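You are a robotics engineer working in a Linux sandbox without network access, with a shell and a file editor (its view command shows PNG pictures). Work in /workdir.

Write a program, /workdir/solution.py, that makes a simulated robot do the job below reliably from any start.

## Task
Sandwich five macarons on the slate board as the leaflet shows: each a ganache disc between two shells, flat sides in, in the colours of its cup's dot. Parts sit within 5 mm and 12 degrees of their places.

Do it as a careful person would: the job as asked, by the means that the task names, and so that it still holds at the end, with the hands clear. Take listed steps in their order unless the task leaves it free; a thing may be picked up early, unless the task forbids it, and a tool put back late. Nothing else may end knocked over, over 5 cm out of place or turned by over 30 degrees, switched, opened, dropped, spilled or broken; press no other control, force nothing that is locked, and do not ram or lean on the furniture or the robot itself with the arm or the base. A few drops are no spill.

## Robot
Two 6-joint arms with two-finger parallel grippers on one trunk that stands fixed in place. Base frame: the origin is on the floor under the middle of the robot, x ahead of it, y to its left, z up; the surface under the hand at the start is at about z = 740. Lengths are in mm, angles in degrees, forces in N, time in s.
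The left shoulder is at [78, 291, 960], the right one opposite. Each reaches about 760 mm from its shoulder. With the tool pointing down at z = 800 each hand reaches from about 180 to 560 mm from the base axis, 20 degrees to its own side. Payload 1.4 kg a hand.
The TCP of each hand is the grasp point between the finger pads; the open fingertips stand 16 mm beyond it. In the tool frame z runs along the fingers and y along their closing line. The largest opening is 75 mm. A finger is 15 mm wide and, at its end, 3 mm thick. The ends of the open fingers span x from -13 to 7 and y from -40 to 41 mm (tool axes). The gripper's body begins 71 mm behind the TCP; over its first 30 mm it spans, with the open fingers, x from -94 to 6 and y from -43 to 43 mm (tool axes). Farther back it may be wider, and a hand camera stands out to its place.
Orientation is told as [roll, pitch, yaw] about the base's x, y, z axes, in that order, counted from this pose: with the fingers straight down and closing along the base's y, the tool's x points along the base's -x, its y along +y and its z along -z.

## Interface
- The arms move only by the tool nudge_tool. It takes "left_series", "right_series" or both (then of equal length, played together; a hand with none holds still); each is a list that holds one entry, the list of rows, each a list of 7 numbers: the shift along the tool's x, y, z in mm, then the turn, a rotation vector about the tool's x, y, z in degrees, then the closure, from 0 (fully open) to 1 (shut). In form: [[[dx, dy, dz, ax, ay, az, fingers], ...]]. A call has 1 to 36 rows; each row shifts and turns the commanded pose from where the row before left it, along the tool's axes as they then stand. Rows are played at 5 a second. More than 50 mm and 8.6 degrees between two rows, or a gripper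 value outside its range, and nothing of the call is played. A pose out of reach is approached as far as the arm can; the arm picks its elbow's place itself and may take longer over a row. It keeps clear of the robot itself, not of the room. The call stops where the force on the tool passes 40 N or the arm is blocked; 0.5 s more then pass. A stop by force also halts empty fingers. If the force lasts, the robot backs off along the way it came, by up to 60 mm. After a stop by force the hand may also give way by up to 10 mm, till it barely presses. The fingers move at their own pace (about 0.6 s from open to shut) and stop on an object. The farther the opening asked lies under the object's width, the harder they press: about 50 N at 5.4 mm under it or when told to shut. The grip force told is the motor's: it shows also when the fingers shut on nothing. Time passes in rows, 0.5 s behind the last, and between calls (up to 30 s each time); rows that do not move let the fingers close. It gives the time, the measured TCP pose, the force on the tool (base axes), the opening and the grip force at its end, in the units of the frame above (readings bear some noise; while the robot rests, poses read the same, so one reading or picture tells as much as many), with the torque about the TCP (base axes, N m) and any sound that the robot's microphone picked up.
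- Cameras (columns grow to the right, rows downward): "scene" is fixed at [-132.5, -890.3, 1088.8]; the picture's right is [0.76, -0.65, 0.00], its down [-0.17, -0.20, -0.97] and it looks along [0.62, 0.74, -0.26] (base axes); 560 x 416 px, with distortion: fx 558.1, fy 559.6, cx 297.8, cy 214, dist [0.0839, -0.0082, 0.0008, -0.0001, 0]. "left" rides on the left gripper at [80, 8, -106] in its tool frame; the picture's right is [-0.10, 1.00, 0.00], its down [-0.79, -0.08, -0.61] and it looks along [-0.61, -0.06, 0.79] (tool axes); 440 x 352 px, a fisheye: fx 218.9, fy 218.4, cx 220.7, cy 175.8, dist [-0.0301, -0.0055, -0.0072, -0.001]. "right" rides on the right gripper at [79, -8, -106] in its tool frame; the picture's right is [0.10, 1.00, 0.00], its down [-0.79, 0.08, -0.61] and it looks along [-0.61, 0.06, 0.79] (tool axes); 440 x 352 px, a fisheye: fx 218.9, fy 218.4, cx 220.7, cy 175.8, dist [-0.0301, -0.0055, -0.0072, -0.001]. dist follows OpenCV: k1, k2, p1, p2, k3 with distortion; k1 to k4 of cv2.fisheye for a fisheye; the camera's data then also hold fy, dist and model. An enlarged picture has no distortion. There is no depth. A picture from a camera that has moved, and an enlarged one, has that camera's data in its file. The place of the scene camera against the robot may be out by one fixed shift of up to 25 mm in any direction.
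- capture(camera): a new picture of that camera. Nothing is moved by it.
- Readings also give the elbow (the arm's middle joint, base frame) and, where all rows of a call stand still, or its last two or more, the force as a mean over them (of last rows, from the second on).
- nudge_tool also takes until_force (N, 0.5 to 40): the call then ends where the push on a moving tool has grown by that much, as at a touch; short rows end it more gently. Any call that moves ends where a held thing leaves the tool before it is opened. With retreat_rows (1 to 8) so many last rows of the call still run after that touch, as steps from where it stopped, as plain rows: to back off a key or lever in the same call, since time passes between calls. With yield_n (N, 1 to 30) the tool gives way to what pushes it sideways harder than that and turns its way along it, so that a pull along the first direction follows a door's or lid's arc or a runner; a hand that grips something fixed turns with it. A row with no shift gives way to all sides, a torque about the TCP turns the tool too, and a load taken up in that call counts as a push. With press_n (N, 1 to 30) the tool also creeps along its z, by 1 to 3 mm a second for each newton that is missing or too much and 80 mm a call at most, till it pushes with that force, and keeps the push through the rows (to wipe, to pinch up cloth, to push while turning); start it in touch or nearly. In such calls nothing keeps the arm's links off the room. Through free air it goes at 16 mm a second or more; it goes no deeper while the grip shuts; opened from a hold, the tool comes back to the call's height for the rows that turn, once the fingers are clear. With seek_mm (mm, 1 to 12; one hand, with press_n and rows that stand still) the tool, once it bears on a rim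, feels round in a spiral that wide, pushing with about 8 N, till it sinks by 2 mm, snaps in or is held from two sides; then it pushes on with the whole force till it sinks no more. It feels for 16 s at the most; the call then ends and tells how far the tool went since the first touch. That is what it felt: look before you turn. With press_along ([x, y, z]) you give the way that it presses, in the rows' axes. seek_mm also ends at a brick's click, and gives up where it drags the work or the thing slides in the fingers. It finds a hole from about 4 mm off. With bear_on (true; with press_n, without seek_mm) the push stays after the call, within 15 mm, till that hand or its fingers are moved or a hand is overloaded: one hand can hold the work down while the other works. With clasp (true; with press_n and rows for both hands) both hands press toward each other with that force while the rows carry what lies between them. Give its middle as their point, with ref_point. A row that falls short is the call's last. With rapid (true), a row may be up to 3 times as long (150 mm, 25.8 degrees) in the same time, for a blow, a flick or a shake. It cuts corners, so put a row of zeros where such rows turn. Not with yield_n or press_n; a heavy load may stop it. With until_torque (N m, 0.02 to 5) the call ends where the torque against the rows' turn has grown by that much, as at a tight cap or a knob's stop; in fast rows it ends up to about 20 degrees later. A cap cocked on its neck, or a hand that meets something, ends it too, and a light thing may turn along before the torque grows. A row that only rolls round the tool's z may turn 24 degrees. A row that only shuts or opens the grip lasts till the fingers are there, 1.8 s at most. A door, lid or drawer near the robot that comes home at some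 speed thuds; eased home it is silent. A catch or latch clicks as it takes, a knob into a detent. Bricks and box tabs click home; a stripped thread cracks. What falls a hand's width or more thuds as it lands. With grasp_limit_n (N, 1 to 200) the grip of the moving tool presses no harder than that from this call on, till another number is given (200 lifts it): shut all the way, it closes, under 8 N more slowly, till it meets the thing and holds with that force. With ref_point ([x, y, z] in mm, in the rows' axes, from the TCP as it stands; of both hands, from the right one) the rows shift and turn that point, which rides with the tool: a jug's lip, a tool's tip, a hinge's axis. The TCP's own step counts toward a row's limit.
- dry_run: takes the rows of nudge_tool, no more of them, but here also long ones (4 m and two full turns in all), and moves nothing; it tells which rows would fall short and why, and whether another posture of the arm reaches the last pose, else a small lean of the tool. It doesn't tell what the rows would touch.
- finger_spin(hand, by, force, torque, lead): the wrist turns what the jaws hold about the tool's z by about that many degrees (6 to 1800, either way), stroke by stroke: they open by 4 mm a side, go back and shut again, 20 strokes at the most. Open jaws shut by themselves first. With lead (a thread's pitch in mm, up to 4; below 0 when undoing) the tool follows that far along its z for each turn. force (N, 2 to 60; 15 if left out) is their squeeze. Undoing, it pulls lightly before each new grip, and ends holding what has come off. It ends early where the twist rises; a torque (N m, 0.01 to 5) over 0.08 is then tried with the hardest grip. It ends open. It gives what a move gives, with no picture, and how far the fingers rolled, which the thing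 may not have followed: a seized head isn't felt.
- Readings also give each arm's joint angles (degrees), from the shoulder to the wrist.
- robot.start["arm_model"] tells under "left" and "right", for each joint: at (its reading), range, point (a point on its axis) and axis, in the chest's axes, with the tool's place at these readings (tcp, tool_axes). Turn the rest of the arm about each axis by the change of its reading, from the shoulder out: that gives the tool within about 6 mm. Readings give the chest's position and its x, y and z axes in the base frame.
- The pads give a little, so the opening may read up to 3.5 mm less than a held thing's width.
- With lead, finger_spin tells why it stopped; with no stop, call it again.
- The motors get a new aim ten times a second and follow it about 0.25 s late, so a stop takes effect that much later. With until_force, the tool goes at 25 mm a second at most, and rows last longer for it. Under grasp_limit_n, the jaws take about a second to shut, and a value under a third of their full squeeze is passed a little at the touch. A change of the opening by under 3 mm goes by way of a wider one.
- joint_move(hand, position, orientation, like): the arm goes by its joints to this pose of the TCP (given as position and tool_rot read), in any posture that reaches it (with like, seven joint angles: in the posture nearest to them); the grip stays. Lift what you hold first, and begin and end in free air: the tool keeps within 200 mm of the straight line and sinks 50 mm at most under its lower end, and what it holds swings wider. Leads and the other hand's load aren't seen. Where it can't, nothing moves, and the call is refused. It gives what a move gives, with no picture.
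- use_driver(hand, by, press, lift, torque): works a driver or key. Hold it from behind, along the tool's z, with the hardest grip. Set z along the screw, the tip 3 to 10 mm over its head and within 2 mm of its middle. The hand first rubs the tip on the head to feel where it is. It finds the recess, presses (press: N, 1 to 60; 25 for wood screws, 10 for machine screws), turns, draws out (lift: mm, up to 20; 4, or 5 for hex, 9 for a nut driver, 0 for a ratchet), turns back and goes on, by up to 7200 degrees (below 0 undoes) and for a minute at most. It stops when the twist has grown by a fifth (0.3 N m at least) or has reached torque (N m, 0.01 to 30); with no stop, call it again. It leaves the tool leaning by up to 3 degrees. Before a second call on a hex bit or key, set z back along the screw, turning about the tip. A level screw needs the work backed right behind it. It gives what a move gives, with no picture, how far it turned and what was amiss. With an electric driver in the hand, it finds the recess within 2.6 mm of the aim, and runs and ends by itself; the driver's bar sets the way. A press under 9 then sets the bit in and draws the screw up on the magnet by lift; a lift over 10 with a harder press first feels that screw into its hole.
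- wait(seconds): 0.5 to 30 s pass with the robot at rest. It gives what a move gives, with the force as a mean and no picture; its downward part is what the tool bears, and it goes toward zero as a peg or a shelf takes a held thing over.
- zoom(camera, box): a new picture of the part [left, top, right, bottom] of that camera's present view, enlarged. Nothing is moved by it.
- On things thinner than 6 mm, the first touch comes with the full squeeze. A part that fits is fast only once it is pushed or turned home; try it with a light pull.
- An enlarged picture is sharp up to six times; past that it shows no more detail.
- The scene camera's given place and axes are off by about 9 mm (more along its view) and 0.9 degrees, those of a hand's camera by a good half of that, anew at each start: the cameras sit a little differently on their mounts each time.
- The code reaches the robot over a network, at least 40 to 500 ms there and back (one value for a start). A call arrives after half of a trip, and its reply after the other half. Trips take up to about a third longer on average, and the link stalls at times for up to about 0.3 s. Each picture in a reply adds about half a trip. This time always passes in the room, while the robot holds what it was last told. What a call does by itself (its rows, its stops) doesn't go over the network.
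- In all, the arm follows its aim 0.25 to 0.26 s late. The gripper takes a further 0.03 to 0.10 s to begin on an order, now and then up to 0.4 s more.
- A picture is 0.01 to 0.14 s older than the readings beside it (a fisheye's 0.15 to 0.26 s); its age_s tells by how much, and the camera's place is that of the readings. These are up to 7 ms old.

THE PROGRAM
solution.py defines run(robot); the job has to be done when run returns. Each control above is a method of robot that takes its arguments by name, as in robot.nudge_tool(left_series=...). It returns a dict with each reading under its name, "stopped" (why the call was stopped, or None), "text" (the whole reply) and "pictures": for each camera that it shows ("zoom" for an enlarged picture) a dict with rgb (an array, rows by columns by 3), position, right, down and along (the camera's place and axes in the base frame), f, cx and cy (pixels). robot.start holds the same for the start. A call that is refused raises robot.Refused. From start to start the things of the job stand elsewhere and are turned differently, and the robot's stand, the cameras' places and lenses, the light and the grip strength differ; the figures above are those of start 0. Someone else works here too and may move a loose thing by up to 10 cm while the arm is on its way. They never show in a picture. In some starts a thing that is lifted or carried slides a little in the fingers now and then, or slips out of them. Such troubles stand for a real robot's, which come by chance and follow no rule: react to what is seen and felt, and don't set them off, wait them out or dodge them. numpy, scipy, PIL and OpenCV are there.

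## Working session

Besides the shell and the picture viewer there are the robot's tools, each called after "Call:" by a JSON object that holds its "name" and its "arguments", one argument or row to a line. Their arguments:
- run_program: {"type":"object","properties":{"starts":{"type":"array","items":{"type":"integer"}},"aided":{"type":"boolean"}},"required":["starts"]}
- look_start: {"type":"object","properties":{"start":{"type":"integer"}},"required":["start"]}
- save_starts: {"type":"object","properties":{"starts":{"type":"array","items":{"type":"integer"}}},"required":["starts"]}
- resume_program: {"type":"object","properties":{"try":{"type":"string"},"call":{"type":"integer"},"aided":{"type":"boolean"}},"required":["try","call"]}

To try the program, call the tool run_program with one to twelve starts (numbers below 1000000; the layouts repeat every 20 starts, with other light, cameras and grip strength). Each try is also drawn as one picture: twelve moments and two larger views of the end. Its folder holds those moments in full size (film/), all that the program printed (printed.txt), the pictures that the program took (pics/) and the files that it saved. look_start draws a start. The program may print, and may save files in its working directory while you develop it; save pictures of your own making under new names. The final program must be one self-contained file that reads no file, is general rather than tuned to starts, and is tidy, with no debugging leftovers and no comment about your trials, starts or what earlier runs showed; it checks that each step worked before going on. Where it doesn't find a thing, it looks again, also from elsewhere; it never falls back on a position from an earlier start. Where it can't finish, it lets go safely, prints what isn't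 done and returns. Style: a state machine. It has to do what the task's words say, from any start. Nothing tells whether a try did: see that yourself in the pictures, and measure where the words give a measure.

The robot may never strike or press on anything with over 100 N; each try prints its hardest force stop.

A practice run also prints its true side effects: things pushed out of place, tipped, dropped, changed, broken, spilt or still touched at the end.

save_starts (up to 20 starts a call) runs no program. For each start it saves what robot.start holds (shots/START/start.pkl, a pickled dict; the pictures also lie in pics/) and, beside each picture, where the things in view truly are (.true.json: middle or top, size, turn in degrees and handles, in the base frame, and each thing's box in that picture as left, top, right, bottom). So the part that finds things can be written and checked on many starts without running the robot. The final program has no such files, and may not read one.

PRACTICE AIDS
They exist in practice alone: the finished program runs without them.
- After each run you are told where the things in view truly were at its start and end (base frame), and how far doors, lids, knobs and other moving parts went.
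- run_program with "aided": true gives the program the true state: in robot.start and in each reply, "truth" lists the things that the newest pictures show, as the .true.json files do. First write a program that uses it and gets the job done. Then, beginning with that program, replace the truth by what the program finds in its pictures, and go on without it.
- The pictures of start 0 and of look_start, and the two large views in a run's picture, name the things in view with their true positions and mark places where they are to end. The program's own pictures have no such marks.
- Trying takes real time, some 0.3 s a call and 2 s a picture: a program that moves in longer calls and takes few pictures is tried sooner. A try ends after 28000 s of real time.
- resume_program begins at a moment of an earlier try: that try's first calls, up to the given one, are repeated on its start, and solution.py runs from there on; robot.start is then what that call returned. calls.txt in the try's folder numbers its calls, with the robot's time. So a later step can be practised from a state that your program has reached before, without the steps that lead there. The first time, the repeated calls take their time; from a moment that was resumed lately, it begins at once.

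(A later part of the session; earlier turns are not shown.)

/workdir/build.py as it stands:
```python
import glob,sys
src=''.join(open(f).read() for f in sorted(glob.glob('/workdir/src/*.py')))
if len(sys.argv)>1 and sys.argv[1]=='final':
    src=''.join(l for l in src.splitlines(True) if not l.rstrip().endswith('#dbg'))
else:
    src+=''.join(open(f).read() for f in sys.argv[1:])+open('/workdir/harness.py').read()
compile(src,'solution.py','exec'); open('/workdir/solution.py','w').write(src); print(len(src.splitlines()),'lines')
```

Call:
{"name": "run_program", "arguments": {
  "starts": [200,201,202,203,204,205,206,207,208,209,210,211]
}}

```text
start 200: the program ran to its end; ended at 689 s after 415 calls; force stops 0; side effects: none; picture: runs/024_start200/film.png
truly, at the start (base frame, mm): slate board middle [382.0, -238.0, 749.0], turned -107.0 degrees; green shell middle [515.0, 88.0, 749.0], turned 85.0 degrees; chocolate ganache disc middle [464.0, -582.0, 748.0], turned -105.0 degrees; green shell middle [522.0, 156.0, 749.0], turned -95.0 degrees; yellow shell middle [315.0, 108.0, 749.0], turned 85.0 degrees; mango ganache disc middle [401.0, -506.0, 748.0], turned -103.0 degrees; yellow shell middle [322.0, 175.0, 749.0], turned -95.0 degrees; purple shell middle [449.0, 95.0, 749.0], turned 85.0 degrees; vanilla ganache disc middle [399.0, -564.0, 748.0], turned -105.0 degrees; purple shell middle [455.0, 162.0, 749.0], turned -95.0 degrees; brown shell middle [582.0, 82.0, 749.0], turned 85.0 degrees; caramel ganache disc middle [546.0, -535.0, 748.0], turned -105.0 degrees; brown shell middle [589.0, 150.0, 749.0], turned -95.0 degrees; blue shell middle [382.0, 101.0, 749.0], turned 85.0 degrees; raspberry ganache disc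 middle [481.0, -518.0, 748.0], turned -105.0 degrees; blue shell middle [388.0, 169.0, 749.0], turned -95.0 degrees
truly, at the end (base frame, mm): slate board middle [382.0, -238.0, 749.0], turned -107.0 degrees; green shell middle [434.0, -115.0, 759.0], turned 91.0 degrees; chocolate ganache disc middle [435.0, -114.0, 768.0], turned -44.0 degrees; green shell middle [434.0, -116.0, 778.0], turned -127.0 degrees; yellow shell middle [414.0, -178.0, 759.0], turned 47.0 degrees; mango ganache disc middle [413.0, -178.0, 768.0], turned -53.0 degrees; yellow shell middle [415.0, -179.0, 778.0], turned -138.0 degrees; purple shell middle [395.0, -242.0, 759.0], turned 49.0 degrees; vanilla ganache disc middle [397.0, -242.0, 768.0], turned -57.0 degrees; purple shell middle [395.0, -242.0, 778.0], turned -161.0 degrees; brown shell middle [376.0, -304.0, 759.0], turned 68.0 degrees; caramel ganache disc middle [375.0, -305.0, 768.0], turned -80.0 degrees; brown shell middle [377.0, -305.0, 778.0], turned -178.0 degrees; blue shell middle [356.0, -368.0, 759.0], turned 20.0 degrees; raspberry ganache disc middle [355.0, -367.0, 768.0], turned -91.0 degrees; blue shell middle [356.0, -369.0, 778.0], turned -163.0 degrees

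start 201: the program ran to its end; ended at 715 s after 459 calls; force stops 0; side effects: none; picture: runs/024_start201/film.png
truly, at the start (base frame, mm): slate board middle [413.0, -183.0, 749.0], turned -91.0 degrees; green shell middle [479.0, 107.0, 749.0], turned 86.0 degrees; chocolate ganache disc middle [409.0, -584.0, 748.0], turned 179.0 degrees; green shell middle [484.0, 174.0, 749.0], turned -94.0 degrees; yellow shell middle [279.0, 121.0, 749.0], turned 86.0 degrees; mango ganache disc middle [362.0, -506.0, 748.0], turned -97.0 degrees; yellow shell middle [283.0, 189.0, 749.0], turned -94.0 degrees; purple shell middle [412.0, 111.0, 749.0], turned 86.0 degrees; vanilla ganache disc middle [353.0, -571.0, 748.0], turned -97.0 degrees; purple shell middle [417.0, 179.0, 749.0], turned -94.0 degrees; brown shell middle [546.0, 102.0, 749.0], turned 86.0 degrees; caramel ganache disc middle [494.0, -523.0, 748.0], turned -97.0 degrees; brown shell middle [551.0, 170.0, 749.0], turned -94.0 degrees; blue shell middle [345.0, 116.0, 749.0], turned 86.0 degrees; raspberry ganache disc middle [428.0, -514.0, 748.0], turned -97.0 degrees; blue shell middle [350.0, 184.0, 749.0], turned -94.0 degrees
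truly, at the end (base frame, mm): slate board middle [413.0, -183.0, 749.0], turned -91.0 degrees; green shell middle [427.0, -51.0, 759.0], turned 67.0 degrees; chocolate ganache disc middle [428.0, -50.0, 768.0], turned -108.0 degrees; green shell middle [482.0, 12.0, 745.0], turned 173.0 degrees; yellow shell middle [427.0, -117.0, 759.0], turned 50.0 degrees; mango ganache disc middle [427.0, -116.0, 768.0], turned -37.0 degrees; yellow shell middle [427.0, -117.0, 778.0], turned -133.0 degrees; purple shell middle [426.0, -183.0, 759.0], turned 55.0 degrees; vanilla ganache disc middle [428.0, -182.0, 768.0], turned -37.0 degrees; purple shell middle [427.0, -183.0, 778.0], turned -146.0 degrees; brown shell middle [426.0, -249.0, 759.0], turned 14.0 degrees; caramel ganache disc middle [430.0, -249.0, 768.0], turned -62.0 degrees; brown shell middle [428.0, -250.0, 778.0], turned -156.0 degrees; blue shell middle [425.0, -315.0, 759.0], turned 28.0 degrees; raspberry ganache disc middle [425.0, -316.0, 768.0], turned -70.0 degrees; blue shell middle [424.0, -316.0, 778.0], turned -155.0 degrees
Not done: the green upper shell is not in its place; the green upper shell lies the wrong side up.

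start 202: the program ran to its end; ended at 750 s after 430 calls; force stops 0; side effects: none; picture: runs/024_start202/film.png
truly, at the start (base frame, mm): slate board middle [472.0, -213.0, 749.0], turned -85.0 degrees; green shell middle [522.0, 90.0, 749.0], turned 81.0 degrees; chocolate ganache disc middle [479.0, -574.0, 748.0], turned -91.0 degrees; green shell middle [533.0, 158.0, 749.0], turned -99.0 degrees; yellow shell middle [324.0, 122.0, 749.0], turned 81.0 degrees; mango ganache disc middle [414.0, -507.0, 748.0], turned -91.0 degrees; yellow shell middle [334.0, 189.0, 749.0], turned -99.0 degrees; purple shell middle [456.0, 101.0, 749.0], turned 81.0 degrees; vanilla ganache disc middle [412.0, -573.0, 748.0], turned -91.0 degrees; purple shell middle [467.0, 168.0, 749.0], turned -99.0 degrees; brown shell middle [588.0, 80.0, 749.0], turned 81.0 degrees; caramel ganache disc middle [548.0, -509.0, 748.0], turned -91.0 degrees; brown shell middle [599.0, 147.0, 749.0], turned -99.0 degrees; blue shell middle [390.0, 111.0, 749.0], turned 81.0 degrees; raspberry ganache disc middle [474.0, -489.0, 748.0], turned 115.0 degrees; blue shell middle [400.0, 178.0, 749.0], turned -99.0 degrees
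truly, at the end (base frame, mm): slate board middle [472.0, -213.0, 749.0], turned -85.0 degrees; green shell middle [474.0, -80.0, 759.0], turned 57.0 degrees; chocolate ganache disc middle [473.0, -81.0, 768.0], turned -29.0 degrees; green shell middle [475.0, -80.0, 778.0], turned -124.0 degrees; yellow shell middle [479.0, -146.0, 759.0], turned 44.0 degrees; mango ganache disc middle [480.0, -145.0, 768.0], turned -40.0 degrees; yellow shell middle [481.0, -145.0, 778.0], turned -145.0 degrees; purple shell middle [485.0, -212.0, 759.0], turned 50.0 degrees; vanilla ganache disc middle [486.0, -211.0, 768.0], turned -43.0 degrees; purple shell middle [485.0, -211.0, 778.0], turned -160.0 degrees; brown shell middle [491.0, -277.0, 759.0], turned 16.0 degrees; caramel ganache disc middle [492.0, -278.0, 768.0], turned -71.0 degrees; brown shell middle [491.0, -278.0, 778.0], turned -171.0 degrees; blue shell middle [496.0, -343.0, 759.0], turned 24.0 degrees; raspberry ganache disc middle [497.0, -344.0, 768.0], turned 164.0 degrees; blue shell middle [496.0, -345.0, 778.0], turned -176.0 degrees

start 203: the program ran to its end; ended at 1017 s after 663 calls; force stops 0; side effects: none; picture: runs/024_start203/film.png
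truly, at the start (base frame, mm): slate board middle [432.0, -184.0, 749.0], turned 83.0 degrees; green shell middle [617.0, 113.0, 749.0], turned 99.0 degrees; chocolate ganache disc middle [448.0, -533.0, 748.0], turned -101.0 degrees; green shell middle [606.0, 181.0, 749.0], turned -81.0 degrees; yellow shell middle [418.0, 83.0, 749.0], turned 99.0 degrees; mango ganache disc middle [394.0, -456.0, 748.0], turned -101.0 degrees; yellow shell middle [408.0, 150.0, 749.0], turned -81.0 degrees; purple shell middle [551.0, 103.0, 749.0], turned 99.0 degrees; vanilla ganache disc middle [382.0, -521.0, 748.0], turned -101.0 degrees; purple shell middle [540.0, 170.0, 749.0], turned -81.0 degrees; brown shell middle [683.0, 123.0, 749.0], turned 99.0 degrees; caramel ganache disc middle [526.0, -480.0, 748.0], turned -101.0 degrees; brown shell middle [673.0, 191.0, 749.0], turned -81.0 degrees; blue shell middle [484.0, 93.0, 749.0], turned 99.0 degrees; raspberry ganache disc middle [467.0, -479.0, 748.0], turned 78.0 degrees; blue shell middle [459.0, 170.0, 749.0], turned 96.0 degrees
truly, at the end (base frame, mm): slate board middle [432.0, -184.0, 749.0], turned 83.0 degrees; green shell middle [500.0, -317.0, 745.0], turned 42.0 degrees; chocolate ganache disc middle [448.0, -533.0, 748.0], turned -101.0 degrees; green shell middle [607.0, 181.0, 749.0], turned -81.0 degrees; yellow shell middle [502.0, -242.0, 745.0], turned 49.0 degrees; mango ganache disc middle [394.0, -456.0, 748.0], turned -101.0 degrees; yellow shell middle [408.0, 150.0, 749.0], turned -81.0 degrees; purple shell middle [500.0, -189.0, 745.0], turned 58.0 degrees; vanilla ganache disc middle [382.0, -521.0, 748.0], turned -101.0 degrees; purple shell middle [540.0, 170.0, 749.0],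 turned -81.0 degrees; brown shell middle [524.0, -124.0, 745.0], turned 118.0 degrees; caramel ganache disc middle [526.0, -480.0, 748.0], turned -101.0 degrees; brown shell middle [673.0, 191.0, 749.0], turned -81.0 degrees; blue shell middle [515.0, -54.0, 745.0], turned 89.0 degrees; raspberry ganache disc middle [467.0, -479.0, 748.0], turned 78.0 degrees; blue shell middle [459.0, 170.0, 749.0], turned 96.0 degrees
Not done: the blue lower shell is not in its place; the blue lower shell could not be brought there.
Not done: the brown lower shell is not in its place; the brown lower shell could not be brought there.
Not done: the purple lower shell is not in its place; the purple lower shell could not be brought there.
Not done: the yellow lower shell is not in its place; the yellow lower shell could not be brought there.
Not done: the green lower shell is not in its place; the green lower shell could not be brought there.
Not done: the raspberry ganache is not in its place; the blue lower shell could not be brought there.
Not done: the caramel ganache is not in its place; the brown lower shell could not be brought there.
Not done: the vanilla ganache is not in its place; the purple lower shell could not be brought there.
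Not done: the mango ganache is not in its place; the yellow lower shell could not be brought there.
Not done: the chocolate ganache is not in its place; the green lower shell could not be brought there.
Not done: the blue upper shell is not in its place; the blue lower shell could not be brought there.
Not done: the brown upper shell is not in its place; the brown lower shell could not be brought there.
Not done: the purple upper shell is not in its place; the purple lower shell could not be brought there.
Not done: the yellow upper shell is not in its place; the yellow lower shell could not be brought there.
Not done: the green upper shell is not in its place; the green lower shell could not be brought there.

start 204: the program ran to its end; ended at 659 s after 423 calls; force stops 0; side effects: none; picture: runs/024_start204/film.png
truly, at the start (base frame, mm): slate board middle [379.0, -137.0, 749.0], turned -83.0 degrees; green shell middle [494.0, 132.0, 749.0], turned 90.0 degrees; chocolate ganache disc middle [405.0, -545.0, 748.0], turned -82.0 degrees; green shell middle [492.0, 217.0, 749.0], turned 25.0 degrees; yellow shell middle [293.0, 132.0, 749.0], turned 90.0 degrees; mango ganache disc middle [329.0, -489.0, 748.0], turned -82.0 degrees; yellow shell middle [293.0, 200.0, 749.0], turned -90.0 degrees; purple shell middle [427.0, 132.0, 749.0], turned 90.0 degrees; vanilla ganache disc middle [339.0, -554.0, 748.0], turned -82.0 degrees; purple shell middle [427.0, 200.0, 749.0], turned -90.0 degrees; brown shell middle [561.0, 132.0, 749.0], turned 90.0 degrees; caramel ganache disc middle [462.0, -470.0, 748.0], turned -82.0 degrees; brown shell middle [561.0, 200.0, 749.0], turned -90.0 degrees; blue shell middle [360.0, 132.0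, 749.0], turned 90.0 degrees; raspberry ganache disc middle [396.0, -479.0, 748.0], turned -82.0 degrees; blue shell middle [360.0, 200.0, 749.0], turned -90.0 degrees
truly, at the end (base frame, mm): slate board middle [379.0, -137.0, 749.0], turned -83.0 degrees; green shell middle [375.0, -4.0, 759.0], turned 96.0 degrees; chocolate ganache disc middle [375.0, -4.0, 768.0], turned -2.0 degrees; green shell middle [374.0, -4.0, 778.0], turned 37.0 degrees; yellow shell middle [383.0, -70.0, 759.0], turned 64.0 degrees; mango ganache disc middle [384.0, -71.0, 768.0], turned -10.0 degrees; yellow shell middle [383.0, -71.0, 778.0], turned -100.0 degrees; purple shell middle [392.0, -136.0, 759.0], turned 61.0 degrees; vanilla ganache disc middle [393.0, -134.0, 768.0], turned -12.0 degrees; purple shell middle [392.0, -136.0, 778.0], turned -127.0 degrees; brown shell middle [400.0, -201.0, 759.0], turned 25.0 degrees; caramel ganache disc middle [403.0, -200.0, 768.0], turned -41.0 degrees; brown shell middle [399.0, -201.0, 778.0], turned -163.0 degrees; blue shell middle [409.0, -266.0, 759.0], turned 39.0 degrees; raspberry ganache disc middle [408.0, -267.0, 768.0], turned -49.0 degrees; blue shell middle [408.0, -267.0, 778.0], turned -144.0 degrees

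start 205: the program ran to its end; ended at 571 s after 407 calls; force stops 0; side effects: none; picture: runs/024_start205/film.png
truly, at the start (base frame, mm): slate board middle [342.0, -207.0, 749.0], turned -91.0 degrees; green shell middle [483.0, 93.0, 749.0], turned 89.0 degrees; chocolate ganache disc middle [357.0, -599.0, 748.0], turned -84.0 degrees; green shell middle [484.0, 161.0, 749.0], turned -91.0 degrees; yellow shell middle [282.0, 98.0, 749.0], turned 89.0 degrees; mango ganache disc middle [283.0, -541.0, 748.0], turned -84.0 degrees; yellow shell middle [284.0, 166.0, 749.0], turned -91.0 degrees; purple shell middle [416.0, 95.0, 749.0], turned 89.0 degrees; vanilla ganache disc middle [290.0, -606.0, 748.0], turned -84.0 degrees; purple shell middle [417.0, 163.0, 749.0], turned -91.0 degrees; brown shell middle [550.0, 92.0, 749.0], turned 89.0 degrees; caramel ganache disc middle [432.0, -507.0, 748.0], turned -20.0 degrees; brown shell middle [551.0, 160.0, 749.0], turned -91.0 degrees; blue shell middle [349.0, 96.0, 749.0], turned 89.0 degrees; raspberry ganache disc middle [350.0, -533.0, 748.0], turned -84.0 degrees; blue shell middle [350.0, 164.0, 749.0], turned -91.0 degrees
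truly, at the end (base frame, mm): slate board middle [342.0, -207.0, 749.0], turned -91.0 degrees; green shell middle [357.0, -75.0, 759.0], turned 34.0 degrees; chocolate ganache disc middle [359.0, -74.0, 768.0], turned 4.0 degrees; green shell middle [358.0, -75.0, 778.0], turned -95.0 degrees; yellow shell middle [356.0, -141.0, 759.0], turned 56.0 degrees; mango ganache disc middle [356.0, -140.0, 768.0], turned 11.0 degrees; yellow shell middle [358.0, -141.0, 778.0], turned -128.0 degrees; purple shell middle [355.0, -207.0, 759.0], turned 63.0 degrees; vanilla ganache disc middle [357.0, -207.0, 768.0], turned -13.0 degrees; purple shell middle [356.0, -206.0, 778.0], turned -126.0 degrees; brown shell middle [355.0, -273.0, 759.0], turned 24.0 degrees; caramel ganache disc middle [355.0, -275.0, 769.0], turned 16.0 degrees; brown shell middle [354.0, -274.0, 778.0], turned -164.0 degrees; blue shell middle [353.0, -340.0, 759.0], turned 26.0 degrees; raspberry ganache disc middle [354.0, -337.0, 768.0], turned -51.0 degrees; blue shell middle [354.0, -340.0, 778.0], turned -158.0 degrees

start 206: the program ran to its end; ended at 732 s after 468 calls; force stops 0; side effects: none; picture: runs/024_start206/film.png
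truly, at the start (base frame, mm): slate board middle [322.0, -170.0, 749.0], turned 106.0 degrees; green shell middle [547.0, 88.0, 749.0], turned 94.0 degrees; chocolate ganache disc middle [421.0, -598.0, 748.0], turned -91.0 degrees; green shell middle [543.0, 156.0, 749.0], turned -86.0 degrees; yellow shell middle [347.0, 75.0, 749.0], turned 94.0 degrees; mango ganache disc middle [356.0, -530.0, 748.0], turned -91.0 degrees; yellow shell middle [342.0, 143.0, 749.0], turned -86.0 degrees; purple shell middle [481.0, 84.0, 749.0], turned 94.0 degrees; vanilla ganache disc middle [354.0, -596.0, 748.0], turned -91.0 degrees; purple shell middle [476.0, 152.0, 749.0], turned -86.0 degrees; brown shell middle [614.0, 93.0, 749.0], turned 94.0 degrees; caramel ganache disc middle [486.0, -523.0, 748.0], turned 11.0 degrees; brown shell middle [610.0, 161.0, 749.0], turned -86.0 degrees; blue shell middle [414.0, 79.0, 749.0], turned 94.0 degrees; raspberry ganache disc middle [429.0, -523.0, 748.0], turned 90.0 degrees; blue shell middle [409.0, 147.0, 749.0], turned -86.0 degrees
truly, at the end (base frame, mm): slate board middle [322.0, -170.0, 749.0], turned 106.0 degrees; green shell middle [346.0, -300.0, 759.0], turned 22.0 degrees; chocolate ganache disc middle [346.0, -300.0, 768.0], turned -51.0 degrees; green shell middle [347.0, -301.0, 778.0], turned -151.0 degrees; yellow shell middle [328.0, -236.0, 759.0], turned -20.0 degrees; mango ganache disc middle [327.0, -237.0, 768.0], turned -82.0 degrees; yellow shell middle [329.0, -238.0, 778.0], turned -175.0 degrees; purple shell middle [310.0, -174.0, 759.0], turned 108.0 degrees; vanilla ganache disc middle [311.0, -173.0, 768.0], turned -8.0 degrees; purple shell middle [310.0, -174.0, 778.0], turned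 -132.0 degrees; brown shell middle [292.0, -110.0, 759.0], turned 35.0 degrees; caramel ganache disc middle [291.0, -110.0, 768.0], turned 109.0 degrees; brown shell middle [291.0, -107.0, 778.0], turned -149.0 degrees; blue shell middle [273.0, -46.0, 759.0], turned 52.0 degrees; raspberry ganache disc middle [273.0, -46.0, 768.0], turned -170.0 degrees; blue shell middle [274.0, -49.0, 778.0], turned -138.0 degrees

start 207: the program ran to its end; ended at 642 s after 431 calls; force stops 0; side effects: none; picture: runs/024_start207/film.png
truly, at the start (base frame, mm): slate board middle [418.0, -240.0, 749.0], turned -82.0 degrees; green shell middle [519.0, 93.0, 749.0], turned 92.0 degrees; chocolate ganache disc middle [469.0, -567.0, 748.0], turned -78.0 degrees; green shell middle [516.0, 160.0, 749.0], turned -88.0 degrees; yellow shell middle [318.0, 84.0, 749.0], turned 92.0 degrees; mango ganache disc middle [390.0, -516.0, 748.0], turned -78.0 degrees; yellow shell middle [315.0, 152.0, 749.0], turned -88.0 degrees; purple shell middle [452.0, 90.0, 749.0], turned 92.0 degrees; vanilla ganache disc middle [403.0, -580.0, 748.0], turned -78.0 degrees; purple shell middle [449.0, 158.0, 749.0], turned -88.0 degrees; brown shell middle [586.0, 95.0, 749.0], turned 92.0 degrees; caramel ganache disc middle [521.0, -488.0, 748.0], turned -78.0 degrees; brown shell middle [583.0, 163.0, 749.0], turned -88.0 degrees; blue shell middle [385.0, 87.0, 749.0], turned 92.0 degrees; raspberry ganache disc middle [455.0, -502.0, 748.0], turned -78.0 degrees; blue shell middle [382.0, 155.0, 749.0], turned -88.0 degrees
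truly, at the end (base frame, mm): slate board middle [418.0, -240.0, 749.0], turned -82.0 degrees; green shell middle [413.0, -107.0, 759.0], turned 98.0 degrees; chocolate ganache disc middle [415.0, -107.0, 768.0], turned -18.0 degrees; green shell middle [414.0, -107.0, 778.0], turned -119.0 degrees; yellow shell middle [422.0, -172.0, 759.0], turned 56.0 degrees; mango ganache disc middle [423.0, -174.0, 768.0], turned -28.0 degrees; yellow shell middle [421.0, -172.0, 778.0], turned -128.0 degrees; purple shell middle [431.0, -238.0, 759.0], turned 58.0 degrees; vanilla ganache disc middle [434.0, -238.0, 768.0], turned -30.0 degrees; purple shell middle [433.0, -238.0, 778.0], turned -154.0 degrees; brown shell middle [440.0, -304.0, 759.0], turned 9.0 degrees; caramel ganache disc middle [440.0, -303.0, 768.0], turned -58.0 degrees; brown shell middle [441.0, -304.0, 778.0], turned 177.0 degrees; blue shell middle [449.0, -368.0, 759.0], turned 70.0 degrees; raspberry ganache disc middle [449.0, -369.0, 768.0], turned -92.0 degrees; blue shell middle [450.0, -370.0, 778.0], turned -151.0 degrees

start 208: the program ran to its end; ended at 654 s after 380 calls; force stops 0; side effects: none; picture: runs/024_start208/film.png
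truly, at the start (base frame, mm): slate board middle [312.0, -147.0, 749.0], turned -71.0 degrees; green shell middle [467.0, 145.0, 749.0], turned 83.0 degrees; chocolate ganache disc middle [297.0, -542.0, 748.0], turned -90.0 degrees; green shell middle [476.0, 212.0, 749.0], turned -97.0 degrees; yellow shell middle [268.0, 170.0, 749.0], turned 83.0 degrees; mango ganache disc middle [228.0, -490.0, 748.0], turned -94.0 degrees; yellow shell middle [276.0, 237.0, 749.0], turned -97.0 degrees; purple shell middle [401.0, 153.0, 749.0], turned 83.0 degrees; vanilla ganache disc middle [230.0, -542.0, 748.0], turned -90.0 degrees; purple shell middle [409.0, 221.0, 749.0], turned -97.0 degrees; brown shell middle [534.0, 136.0, 749.0], turned 83.0 degrees; caramel ganache disc middle [364.0, -476.0, 748.0], turned -90.0 degrees; brown shell middle [542.0, 204.0, 749.0], turned -97.0 degrees; blue shell middle [334.0, 161.0, 749.0], turned 83.0 degrees; raspberry ganache disc middle [297.0, -476.0, 748.0], turned -90.0 degrees; blue shell middle [343.0, 229.0, 749.0], turned -97.0 degrees
truly, at the end (base frame, mm): slate board middle [312.0, -147.0, 749.0], turned -71.0 degrees; green shell middle [283.0, -18.0, 759.0], turned 20.0 degrees; chocolate ganache disc middle [284.0, -15.0, 768.0], turned 6.0 degrees; green shell middle [282.0, -19.0, 778.0], turned -140.0 degrees; yellow shell middle [304.0, -81.0, 759.0], turned 57.0 degrees; mango ganache disc middle [304.0, -81.0, 768.0], turned 55.0 degrees; yellow shell middle [304.0, -80.0, 778.0], turned -107.0 degrees; purple shell middle [325.0, -143.0, 759.0], turned 47.0 degrees; vanilla ganache disc middle [325.0, -142.0, 768.0], turned 24.0 degrees; purple shell middle [325.0, -143.0, 778.0], turned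 -143.0 degrees; brown shell middle [346.0, -206.0, 759.0], turned 26.0 degrees; caramel ganache disc middle [345.0, -206.0, 768.0], turned -42.0 degrees; brown shell middle [345.0, -205.0, 778.0], turned -161.0 degrees; blue shell middle [367.0, -268.0, 759.0], turned 30.0 degrees; raspberry ganache disc middle [368.0, -268.0, 768.0], turned -49.0 degrees; blue shell middle [366.0, -268.0, 778.0], turned -162.0 degrees

start 209: the program ran to its end; ended at 1144 s after 690 calls; force stops 0; side effects: none; picture: runs/024_start209/film.png
truly, at the start (base frame, mm): slate board middle [433.0, -241.0, 749.0], turned -106.0 degrees; green shell middle [583.0, 113.0, 749.0], turned 86.0 degrees; chocolate ganache disc middle [544.0, -563.0, 748.0], turned -88.0 degrees; green shell middle [588.0, 181.0, 749.0], turned -94.0 degrees; yellow shell middle [383.0, 128.0, 749.0], turned 86.0 degrees; mango ganache disc middle [474.0, -499.0, 748.0], turned -88.0 degrees; yellow shell middle [388.0, 196.0, 749.0], turned -94.0 degrees; purple shell middle [516.0, 118.0, 749.0], turned 86.0 degrees; vanilla ganache disc middle [477.0, -565.0, 748.0], turned -88.0 degrees; purple shell middle [521.0, 186.0, 749.0], turned -94.0 degrees; brown shell middle [650.0, 108.0, 749.0], turned 86.0 degrees; caramel ganache disc middle [608.0, -495.0, 748.0], turned -88.0 degrees; brown shell middle [655.0, 176.0, 749.0], turned -94.0 degrees; blue shell middle [449.0, 123.0, 749.0], turned 86.0 degrees; raspberry ganache disc middle [541.0, -497.0, 748.0], turned -88.0 degrees; blue shell middle [454.0, 191.0, 749.0], turned -94.0 degrees
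truly, at the end (base frame, mm): slate board middle [433.0, -241.0, 749.0], turned -106.0 degrees; green shell middle [481.0, -117.0, 759.0], turned 8.0 degrees; chocolate ganache disc middle [484.0, -116.0, 768.0], turned -36.0 degrees; green shell middle [481.0, -118.0, 778.0], turned -126.0 degrees; yellow shell middle [464.0, -181.0, 759.0], turned 55.0 degrees; mango ganache disc middle [465.0, -180.0, 768.0], turned -46.0 degrees; yellow shell middle [464.0, -180.0, 778.0], turned -138.0 degrees; purple shell middle [446.0, -244.0, 759.0], turned 38.0 degrees; vanilla ganache disc middle [447.0, -248.0, 768.0], turned -47.0 degrees; purple shell middle [442.0, -221.0, 771.0], turned -160.0 degrees; brown shell middle [428.0, -307.0, 759.0], turned 42.0 degrees; caramel ganache disc middle [428.0, -307.0, 768.0], turned -72.0 degrees; brown shell middle [428.0, -308.0, 778.0], turned 121.0 degrees; blue shell middle [410.0, -372.0, 759.0], turned 44.0 degrees; raspberry ganache disc middle [410.0, -371.0, 768.0], turned -77.0 degrees; blue shell middle [409.0, -372.0, 778.0], turned 162.0 degrees
Not done: the purple upper shell is not in its place; the purple upper shell was lost from sight.

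start 210: the program ran to its end; ended at 691 s after 433 calls; force stops 0; side effects: none; picture: runs/024_start210/film.png
truly, at the start (base frame, mm): slate board middle [415.0, -121.0, 749.0], turned -94.0 degrees; green shell middle [524.0, 194.0, 749.0], turned 81.0 degrees; chocolate ganache disc middle [401.0, -490.0, 748.0], turned -83.0 degrees; green shell middle [535.0, 261.0, 749.0], turned -99.0 degrees; yellow shell middle [326.0, 226.0, 749.0], turned 81.0 degrees; mango ganache disc middle [326.0, -432.0, 748.0], turned -83.0 degrees; yellow shell middle [336.0, 293.0, 749.0], turned -99.0 degrees; purple shell middle [458.0, 205.0, 749.0], turned 81.0 degrees; vanilla ganache disc middle [334.0, -498.0, 748.0], turned -83.0 degrees; purple shell middle [469.0, 272.0, 749.0], turned -99.0 degrees; brown shell middle [590.0, 184.0, 749.0], turned 81.0 degrees; caramel ganache disc middle [459.0, -416.0, 748.0], turned -83.0 degrees; brown shell middle [601.0, 251.0, 749.0], turned -99.0 degrees; blue shell middle [392.0, 215.0, 749.0], turned 81.0 degrees; raspberry ganache disc middle [393.0, -424.0, 748.0], turned -83.0 degrees; blue shell middle [402.0, 282.0, 749.0], turned -99.0 degrees
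truly, at the end (base frame, mm): slate board middle [415.0, -121.0, 749.0], turned -94.0 degrees; green shell middle [438.0, 10.0, 759.0], turned 27.0 degrees; chocolate ganache disc middle [438.0, 11.0, 768.0], turned -14.0 degrees; green shell middle [440.0, 9.0, 778.0], turned -133.0 degrees; yellow shell middle [433.0, -56.0, 759.0], turned 53.0 degrees; mango ganache disc middle [432.0, -56.0, 768.0], turned -23.0 degrees; yellow shell middle [432.0, -55.0, 778.0], turned -142.0 degrees; purple shell middle [428.0, -122.0, 759.0], turned 45.0 degrees; vanilla ganache disc middle [429.0, -121.0, 768.0], turned -20.0 degrees; purple shell middle [428.0, -124.0, 778.0], turned -144.0 degrees; brown shell middle [424.0, -187.0, 759.0], turned 74.0 degrees; caramel ganache disc middle [424.0, -188.0, 768.0], turned -49.0 degrees; brown shell middle [424.0, -188.0, 778.0], turned -176.0 degrees; blue shell middle [419.0, -253.0, 759.0], turned 26.0 degrees; raspberry ganache disc middle [420.0, -254.0, 768.0], turned -55.0 degrees; blue shell middle [416.0, -253.0, 778.0], turned -170.0 degrees

start 211: the program ran to its end; ended at 753 s after 460 calls; force stops 0; side effects: none; picture: runs/024_start211/film.png
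truly, at the start (base frame, mm): slate board middle [387.0, -198.0, 749.0], turned -78.0 degrees; green shell middle [478.0, 139.0, 749.0], turned 81.0 degrees; chocolate ganache disc middle [468.0, -533.0, 748.0], turned -84.0 degrees; green shell middle [488.0, 207.0, 749.0], turned -99.0 degrees; yellow shell middle [279.0, 171.0, 749.0], turned 81.0 degrees; mango ganache disc middle [377.0, -467.0, 748.0], turned -111.0 degrees; yellow shell middle [275.0, 248.0, 749.0], turned 57.0 degrees; purple shell middle [412.0, 150.0, 749.0], turned 81.0 degrees; vanilla ganache disc middle [403.0, -558.0, 748.0], turned -27.0 degrees; purple shell middle [422.0, 217.0, 749.0], turned -99.0 degrees; brown shell middle [544.0, 129.0, 749.0], turned 81.0 degrees; caramel ganache disc middle [527.0, -460.0, 748.0], turned -84.0 degrees; brown shell middle [555.0, 196.0, 749.0], turned -99.0 degrees; blue shell middle [345.0, 160.0, 749.0], turned 81.0 degrees; raspberry ganache disc middle [461.0, -467.0, 748.0], turned -84.0 degrees; blue shell middle [356.0, 228.0, 749.0], turned -99.0 degrees
truly, at the end (base frame, mm): slate board middle [387.0, -198.0, 749.0], turned -78.0 degrees; green shell middle [373.0, -66.0, 759.0], turned 54.0 degrees; chocolate ganache disc middle [372.0, -67.0, 768.0], turned -20.0 degrees; green shell middle [375.0, -68.0, 778.0], turned -136.0 degrees; yellow shell middle [386.0, -131.0, 759.0], turned 44.0 degrees; mango ganache disc middle [388.0, -131.0, 768.0], turned -58.0 degrees; yellow shell middle [385.0, -131.0, 778.0], turned 62.0 degrees; purple shell middle [400.0, -196.0, 759.0], turned 46.0 degrees; purple shell middle [400.0, -197.0, 778.0], turned -151.0 degrees; brown shell middle [413.0, -260.0, 759.0], turned -10.0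 degrees; caramel ganache disc middle [413.0, -260.0, 768.0], turned -59.0 degrees; brown shell middle [415.0, -260.0, 778.0], turned -163.0 degrees; blue shell middle [427.0, -325.0, 759.0], turned 18.0 degrees; raspberry ganache disc middle [426.0, -325.0, 768.0], turned -66.0 degrees; blue shell middle [426.0, -326.0, 778.0], turned -171.0 degrees; ganache tray middle [464.0, -500.0, 744.0], turned -84.0 degrees
```

View /workdir/runs/024_start203/film.png

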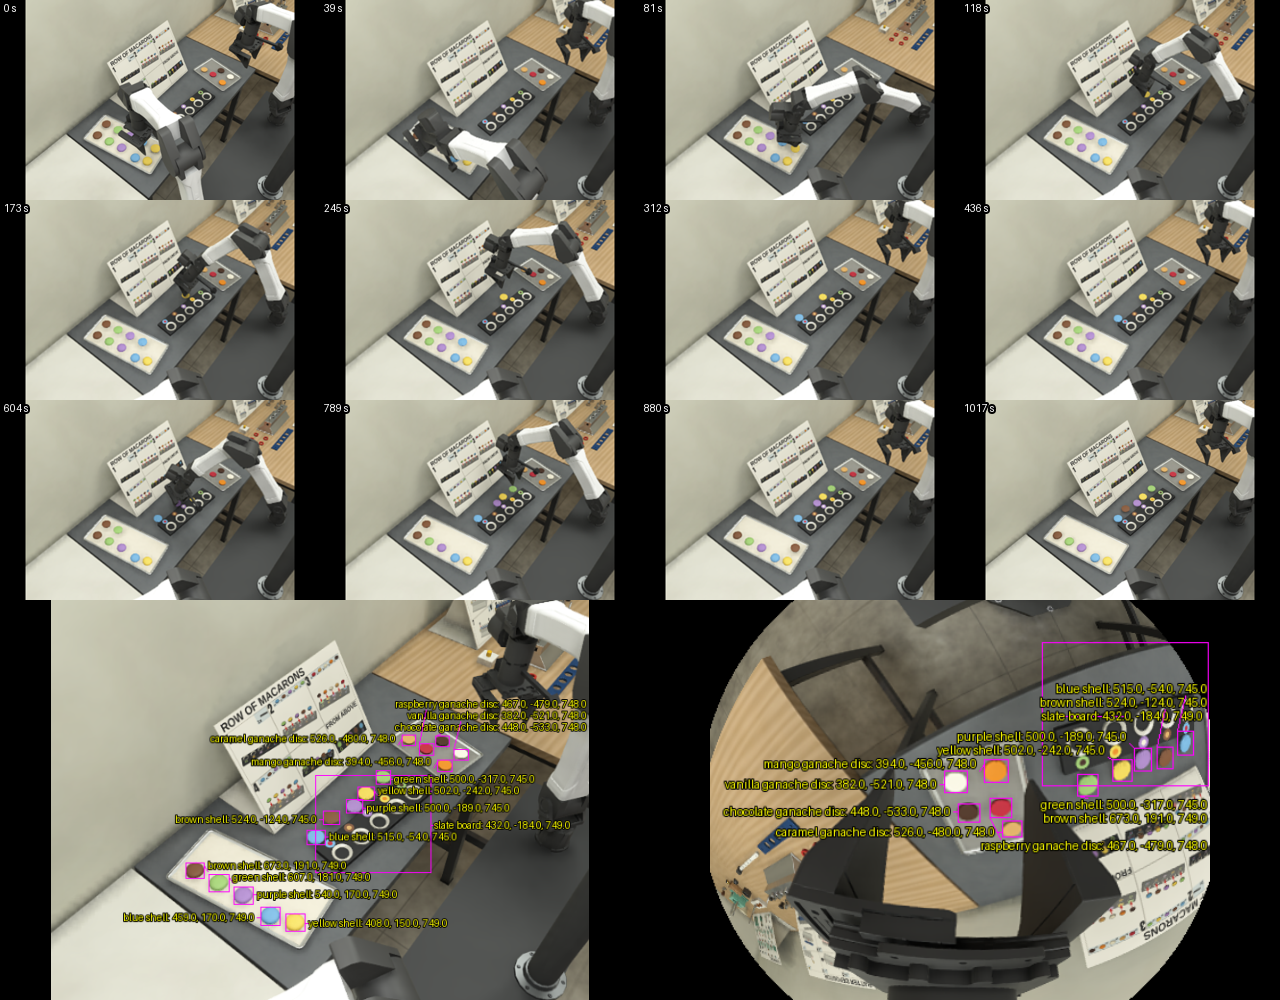

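```bash
cd /workdir && cat pf.py; cat replay.py | head -60; ls runs/024_start203; ls runs/024_start203/pics | head -50 | tr '\n' ' '; head -5 runs/024_start203/calls.txt | cut -c1-300
```

```text
# montage of the saved pictures of a run: run from to [cols]
import sys,glob,os,cv2,numpy as np
run,a,b=sys.argv[1].replace('_','_start'),int(sys.argv[2]),int(sys.argv[3]); cols=int(sys.argv[4]) if len(sys.argv)>4 else 3
ims=[]; w=1320//cols
for f in sorted(glob.glob(f'runs/{run}/pics/*.png')):
    n=int(os.path.basename(f).split('_')[0])
    if a<=n<=b:
        im=cv2.resize(cv2.imread(f),(w,int(w*.8)),interpolation=cv2.INTER_AREA); cv2.putText(im,os.path.basename(f),(3,14),0,.45,(0,255,255),1); ims.append(im)
while len(ims)%cols: ims.append(0*ims[0])
cv2.imwrite('v/a.png',np.vstack([np.hstack(ims[i:i+cols]) for i in range(0,len(ims),cols)]))
# replays a recorded run with the code that made it, and stores its views with what was known and true
from lib import *
import lib
class Replay:
    class Refused(Exception): pass
    def __init__(s,R): s.R=R; s.start=R[0][2]; s.n=0
    def __getattr__(s,name):
        def call(**kw):
            s.n+=1; assert s.R[s.n][0]==name,(s.n,name,s.R[s.n][0]); return s.R[s.n][2]
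        return call
for run in sys.argv[1:]:
    R=records(run); rob=Replay(R); job=Job(rob); out=[]
    look=Hand.look
    def spy(h,close_up=False):
        v=look(h,close_up); sc=job.scene
        out.append(dict(n=rob.n,view=v,side=h.side,truth=R[rob.n][2].get('truth'),caller=[f.name for f in __import__('traceback').extract_stack()][-3],
            parts=[(p.kind,p.name,None if p.centre is None else p.centre.copy(),p.placed) for p in sc.parts],board=sc.board and (sc.board.centre,sc.board.yaw),
            target=job.transfer and sc.parts.index(job.part),grip=job.grip,pose=h.pose()))
        return v
    Hand.look=spy
    try: job.run()
    except Exception as e: print('diverged',repr(e))
    Hand.look=look
    for o in out:
        v=o.pop('view'); o['v']=dict(v.__dict__,rgb=v.rgb.astype(np.uint8),sightings=[],cover=None)
    pickle.dump(out,open(f'ds/{run}.pkl','wb')); print(run,len(out),rob.n,len(R))
calls.txt
film
film.png
pics
printed.txt
solution.py
000_left.json 000_left.png 000_right.json 000_right.png 000_scene.json 000_scene.png 004_right.json 004_right.png 005_zoom.json 005_zoom.png 007_right.json 007_right.png 010_right.json 010_right.png 011_zoom.json 011_zoom.png 013_right.json 013_right.png 016_right.json 016_right.png 017_zoom.json 017_zoom.png 019_right.json 019_right.png 022_right.json 022_right.png 024_right.json 024_right.png 027_right.json 027_right.png 028_zoom.json 028_zoom.png 032_left.json 032_left.png 033_zoom.json 033_zoom.png 035_left.json 035_left.png 036_zoom.json 036_zoom.png 039_left.json 039_left.png 040_zoom.json 040_zoom.png 042_left.json 042_left.png 044_left.json 044_left.png 045_zoom.json 045_zoom.png 1 3.4 s nudge_tool
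2 6.6 s nudge_tool
3 6.7 s capture
4 7.1 s zoom
5 9.8 s nudge_tool
```

```bash
cd /workdir && python3 - <<'EOF'
import cv2,numpy as np
a=[cv2.imread(f'runs/024_start{s}/film.png')[600:] for s in (201,209)]
cv2.imwrite('v/a.png',np.vstack(a))
EOF
grep -v -E "nudge_tool$|zoom$|capture$" runs/024_start201/calls.txt | head; grep -v -E "nudge_tool$|zoom$|capture$" runs/024_start209/calls.txt | head; ls runs/024_start201/pics/*.png | xargs -n1 basename | grep -v zoom | tr '\n' ' '; echo; ls runs/024_start209/pics/*.png | xargs -n1 basename | grep -v zoom | tr '\n' ' '
```

```text
000_left.png 000_right.png 000_scene.png 004_right.png 007_right.png 010_right.png 013_right.png 016_right.png 019_right.png 022_right.png 024_right.png 027_right.png 032_left.png 035_left.png 039_left.png 042_left.png 045_left.png 048_left.png 328_left.png 484_right.png 
000_left.png 000_right.png 000_scene.png 004_right.png 007_right.png 010_right.png 013_right.png 016_right.png 019_right.png 022_right.png 024_right.png 027_right.png 032_left.png 035_left.png 039_left.png 042_left.png 045_left.png 048_left.png 088_right.png 140_right.png 512_right.png 514_right.png 516_right.png 518_right.png 520_right.png 522_right.png 524_right.png 526_right.png 528_right.png 530_right.png 533_left.png 535_left.png 640_right.png 644_right.png 648_right.png 655_right.png 662_right.png 
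```

View /workdir/v/a.png

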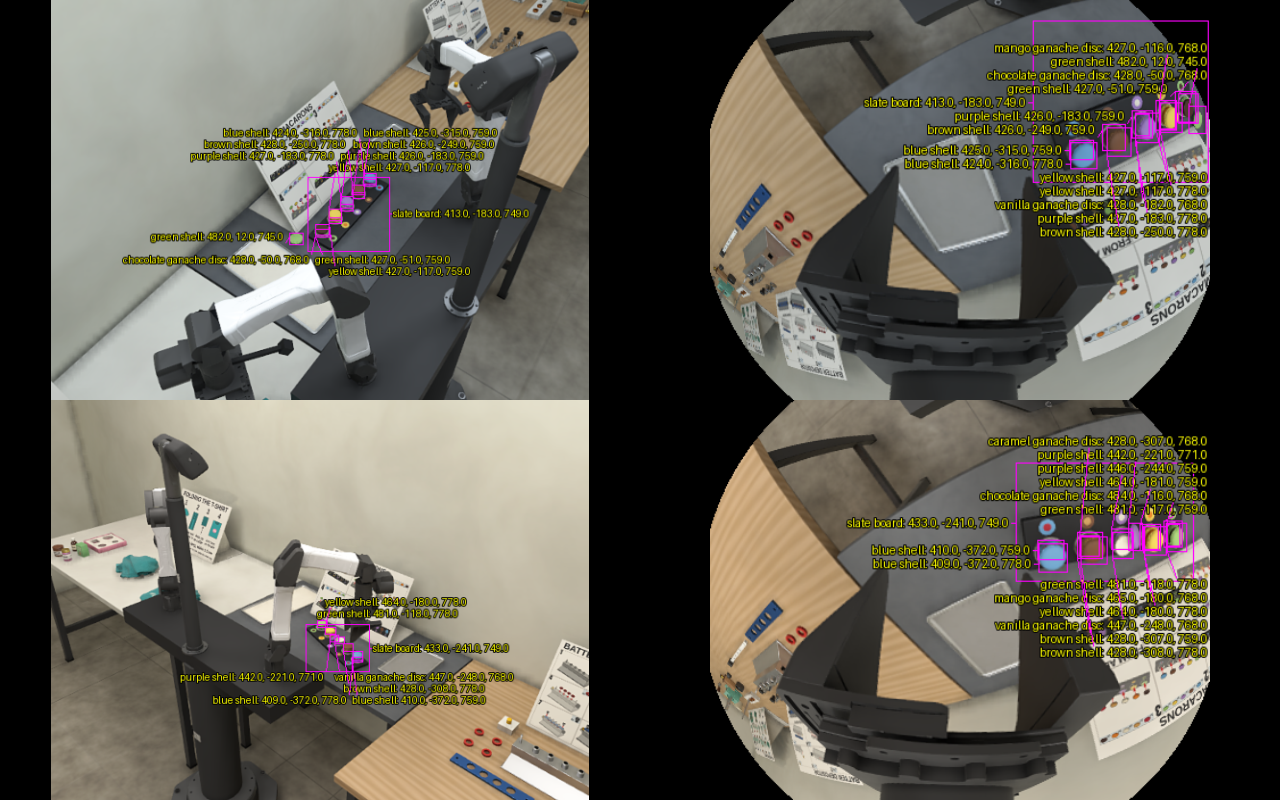

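```bash
cd /workdir && python3 build.py && cat harness.py && cat x_fault.py
```

```text
1930 lines


# ---- development harness
import pickle as _pickle, time as _time, traceback as _tb
np.set_printoptions(suppress=True, linewidth=200, precision=1)
_LOG = open('log.txt', 'w'); _REC = []
def dbg(*a):
    print(*a, file=_LOG); _LOG.flush()
class Recorder:
    def __init__(s, robot):
        s.robot, s.start, s.Refused = robot, robot.start, robot.Refused
        s.f = open('rec.pkl', 'wb'); _pickle.dump(('start', {}, robot.start), s.f); s.n = 0
    def __getattr__(s, name):
        def call(**kw):
            r = getattr(s.robot, name)(**kw); s.n += 1
            _pickle.dump((name, kw, r), s.f); s.f.flush()
            if r.get('pictures'):
                dbg(' pic', s.n, name, kw.get('camera'))
                TRUTH[:] = r.get('truth') or []
            return r
        return call
TRUTH = []
def true_offset(part):
    B = [t for t in TRUTH if 'slate' in t['name']]
    if not B: return ''
    place = on_mark(Mark(at_height(B[0]['centre'], 0), B[0]['yaw']), np.array([part.cup.offset, 13.5, STACK_Z[part.kind]]))
    T = sorted((t for t in TRUTH if t['name'].startswith(part.name)), key=lambda t: norm(t['centre'] - place))
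    return 'TRUE', T and (T[0]['centre'] - place, T[0]['tilt'])
_run = run
def run(robot):
    t0 = _time.time(); c0 = _time.process_time()
    try:
        _run(Recorder(robot))
    except Exception:
        dbg(_tb.format_exc()); print(_tb.format_exc()[-600:])
    dbg('real', _time.time() - t0, 'cpu', _time.process_time() - c0, 'ended', _time.ctime())


# ---- fault injection (development only)
_carry = Job.carry
def _faulty_carry(self):
    if not hasattr(self, 'rng'):
        self.rng = np.random.default_rng(int(abs(self.robot.start['left_position'][0] * 1e3 + self.robot.start['right_position'][1] * 10)))
        self.carries = 0
        self.drops = set(self.rng.choice(np.arange(2, 20), 5, replace=False))
        a = self.rng.uniform(0, 360)
        b = Mark(self.scene.board.centre + self.rng.uniform(25, 70) * heading(a), self.scene.board.yaw + self.rng.uniform(-15, 15))
        dbg('  FAULT board', b.centre - self.scene.board.centre, b.yaw - self.scene.board.yaw)
        self.scene.board, self.scene.board_mark = b, Mark(b.centre, b.yaw)
    self.carries += 1
    if self.carries in self.drops:
        self.rise()
        self.yaw = self.planner.best_yaw(self.hand, self.part, self.goal(), self.transfer.pitch)
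        route = self.yaw is not None and self.planner.route(self.hand, self.release_stance(0).at(HOVER_Z), self.part)
        if route:
            a, b = ([self.hand.stance()] + route)[-2:]
            f = max(1 - self.rng.uniform(0, 150) / max(gap(a.tip, b.tip), 1), 0)
            self.hand.move(route[:-1] + [Stance(a.tip + f * (b.tip - a.tip), a.yaw + f * (b.yaw - a.yaw), b.pitch)])
            self.hand.grip(48); self.hand.grip(0)
            dbg('  FAULT drop', self.part, self.hand.pose()[0], 'from goal', gap(self.hand.pose()[0], self.goal()))
            return self.lost_part()
    return _carry(self)
Job.carry = _faulty_carry
```

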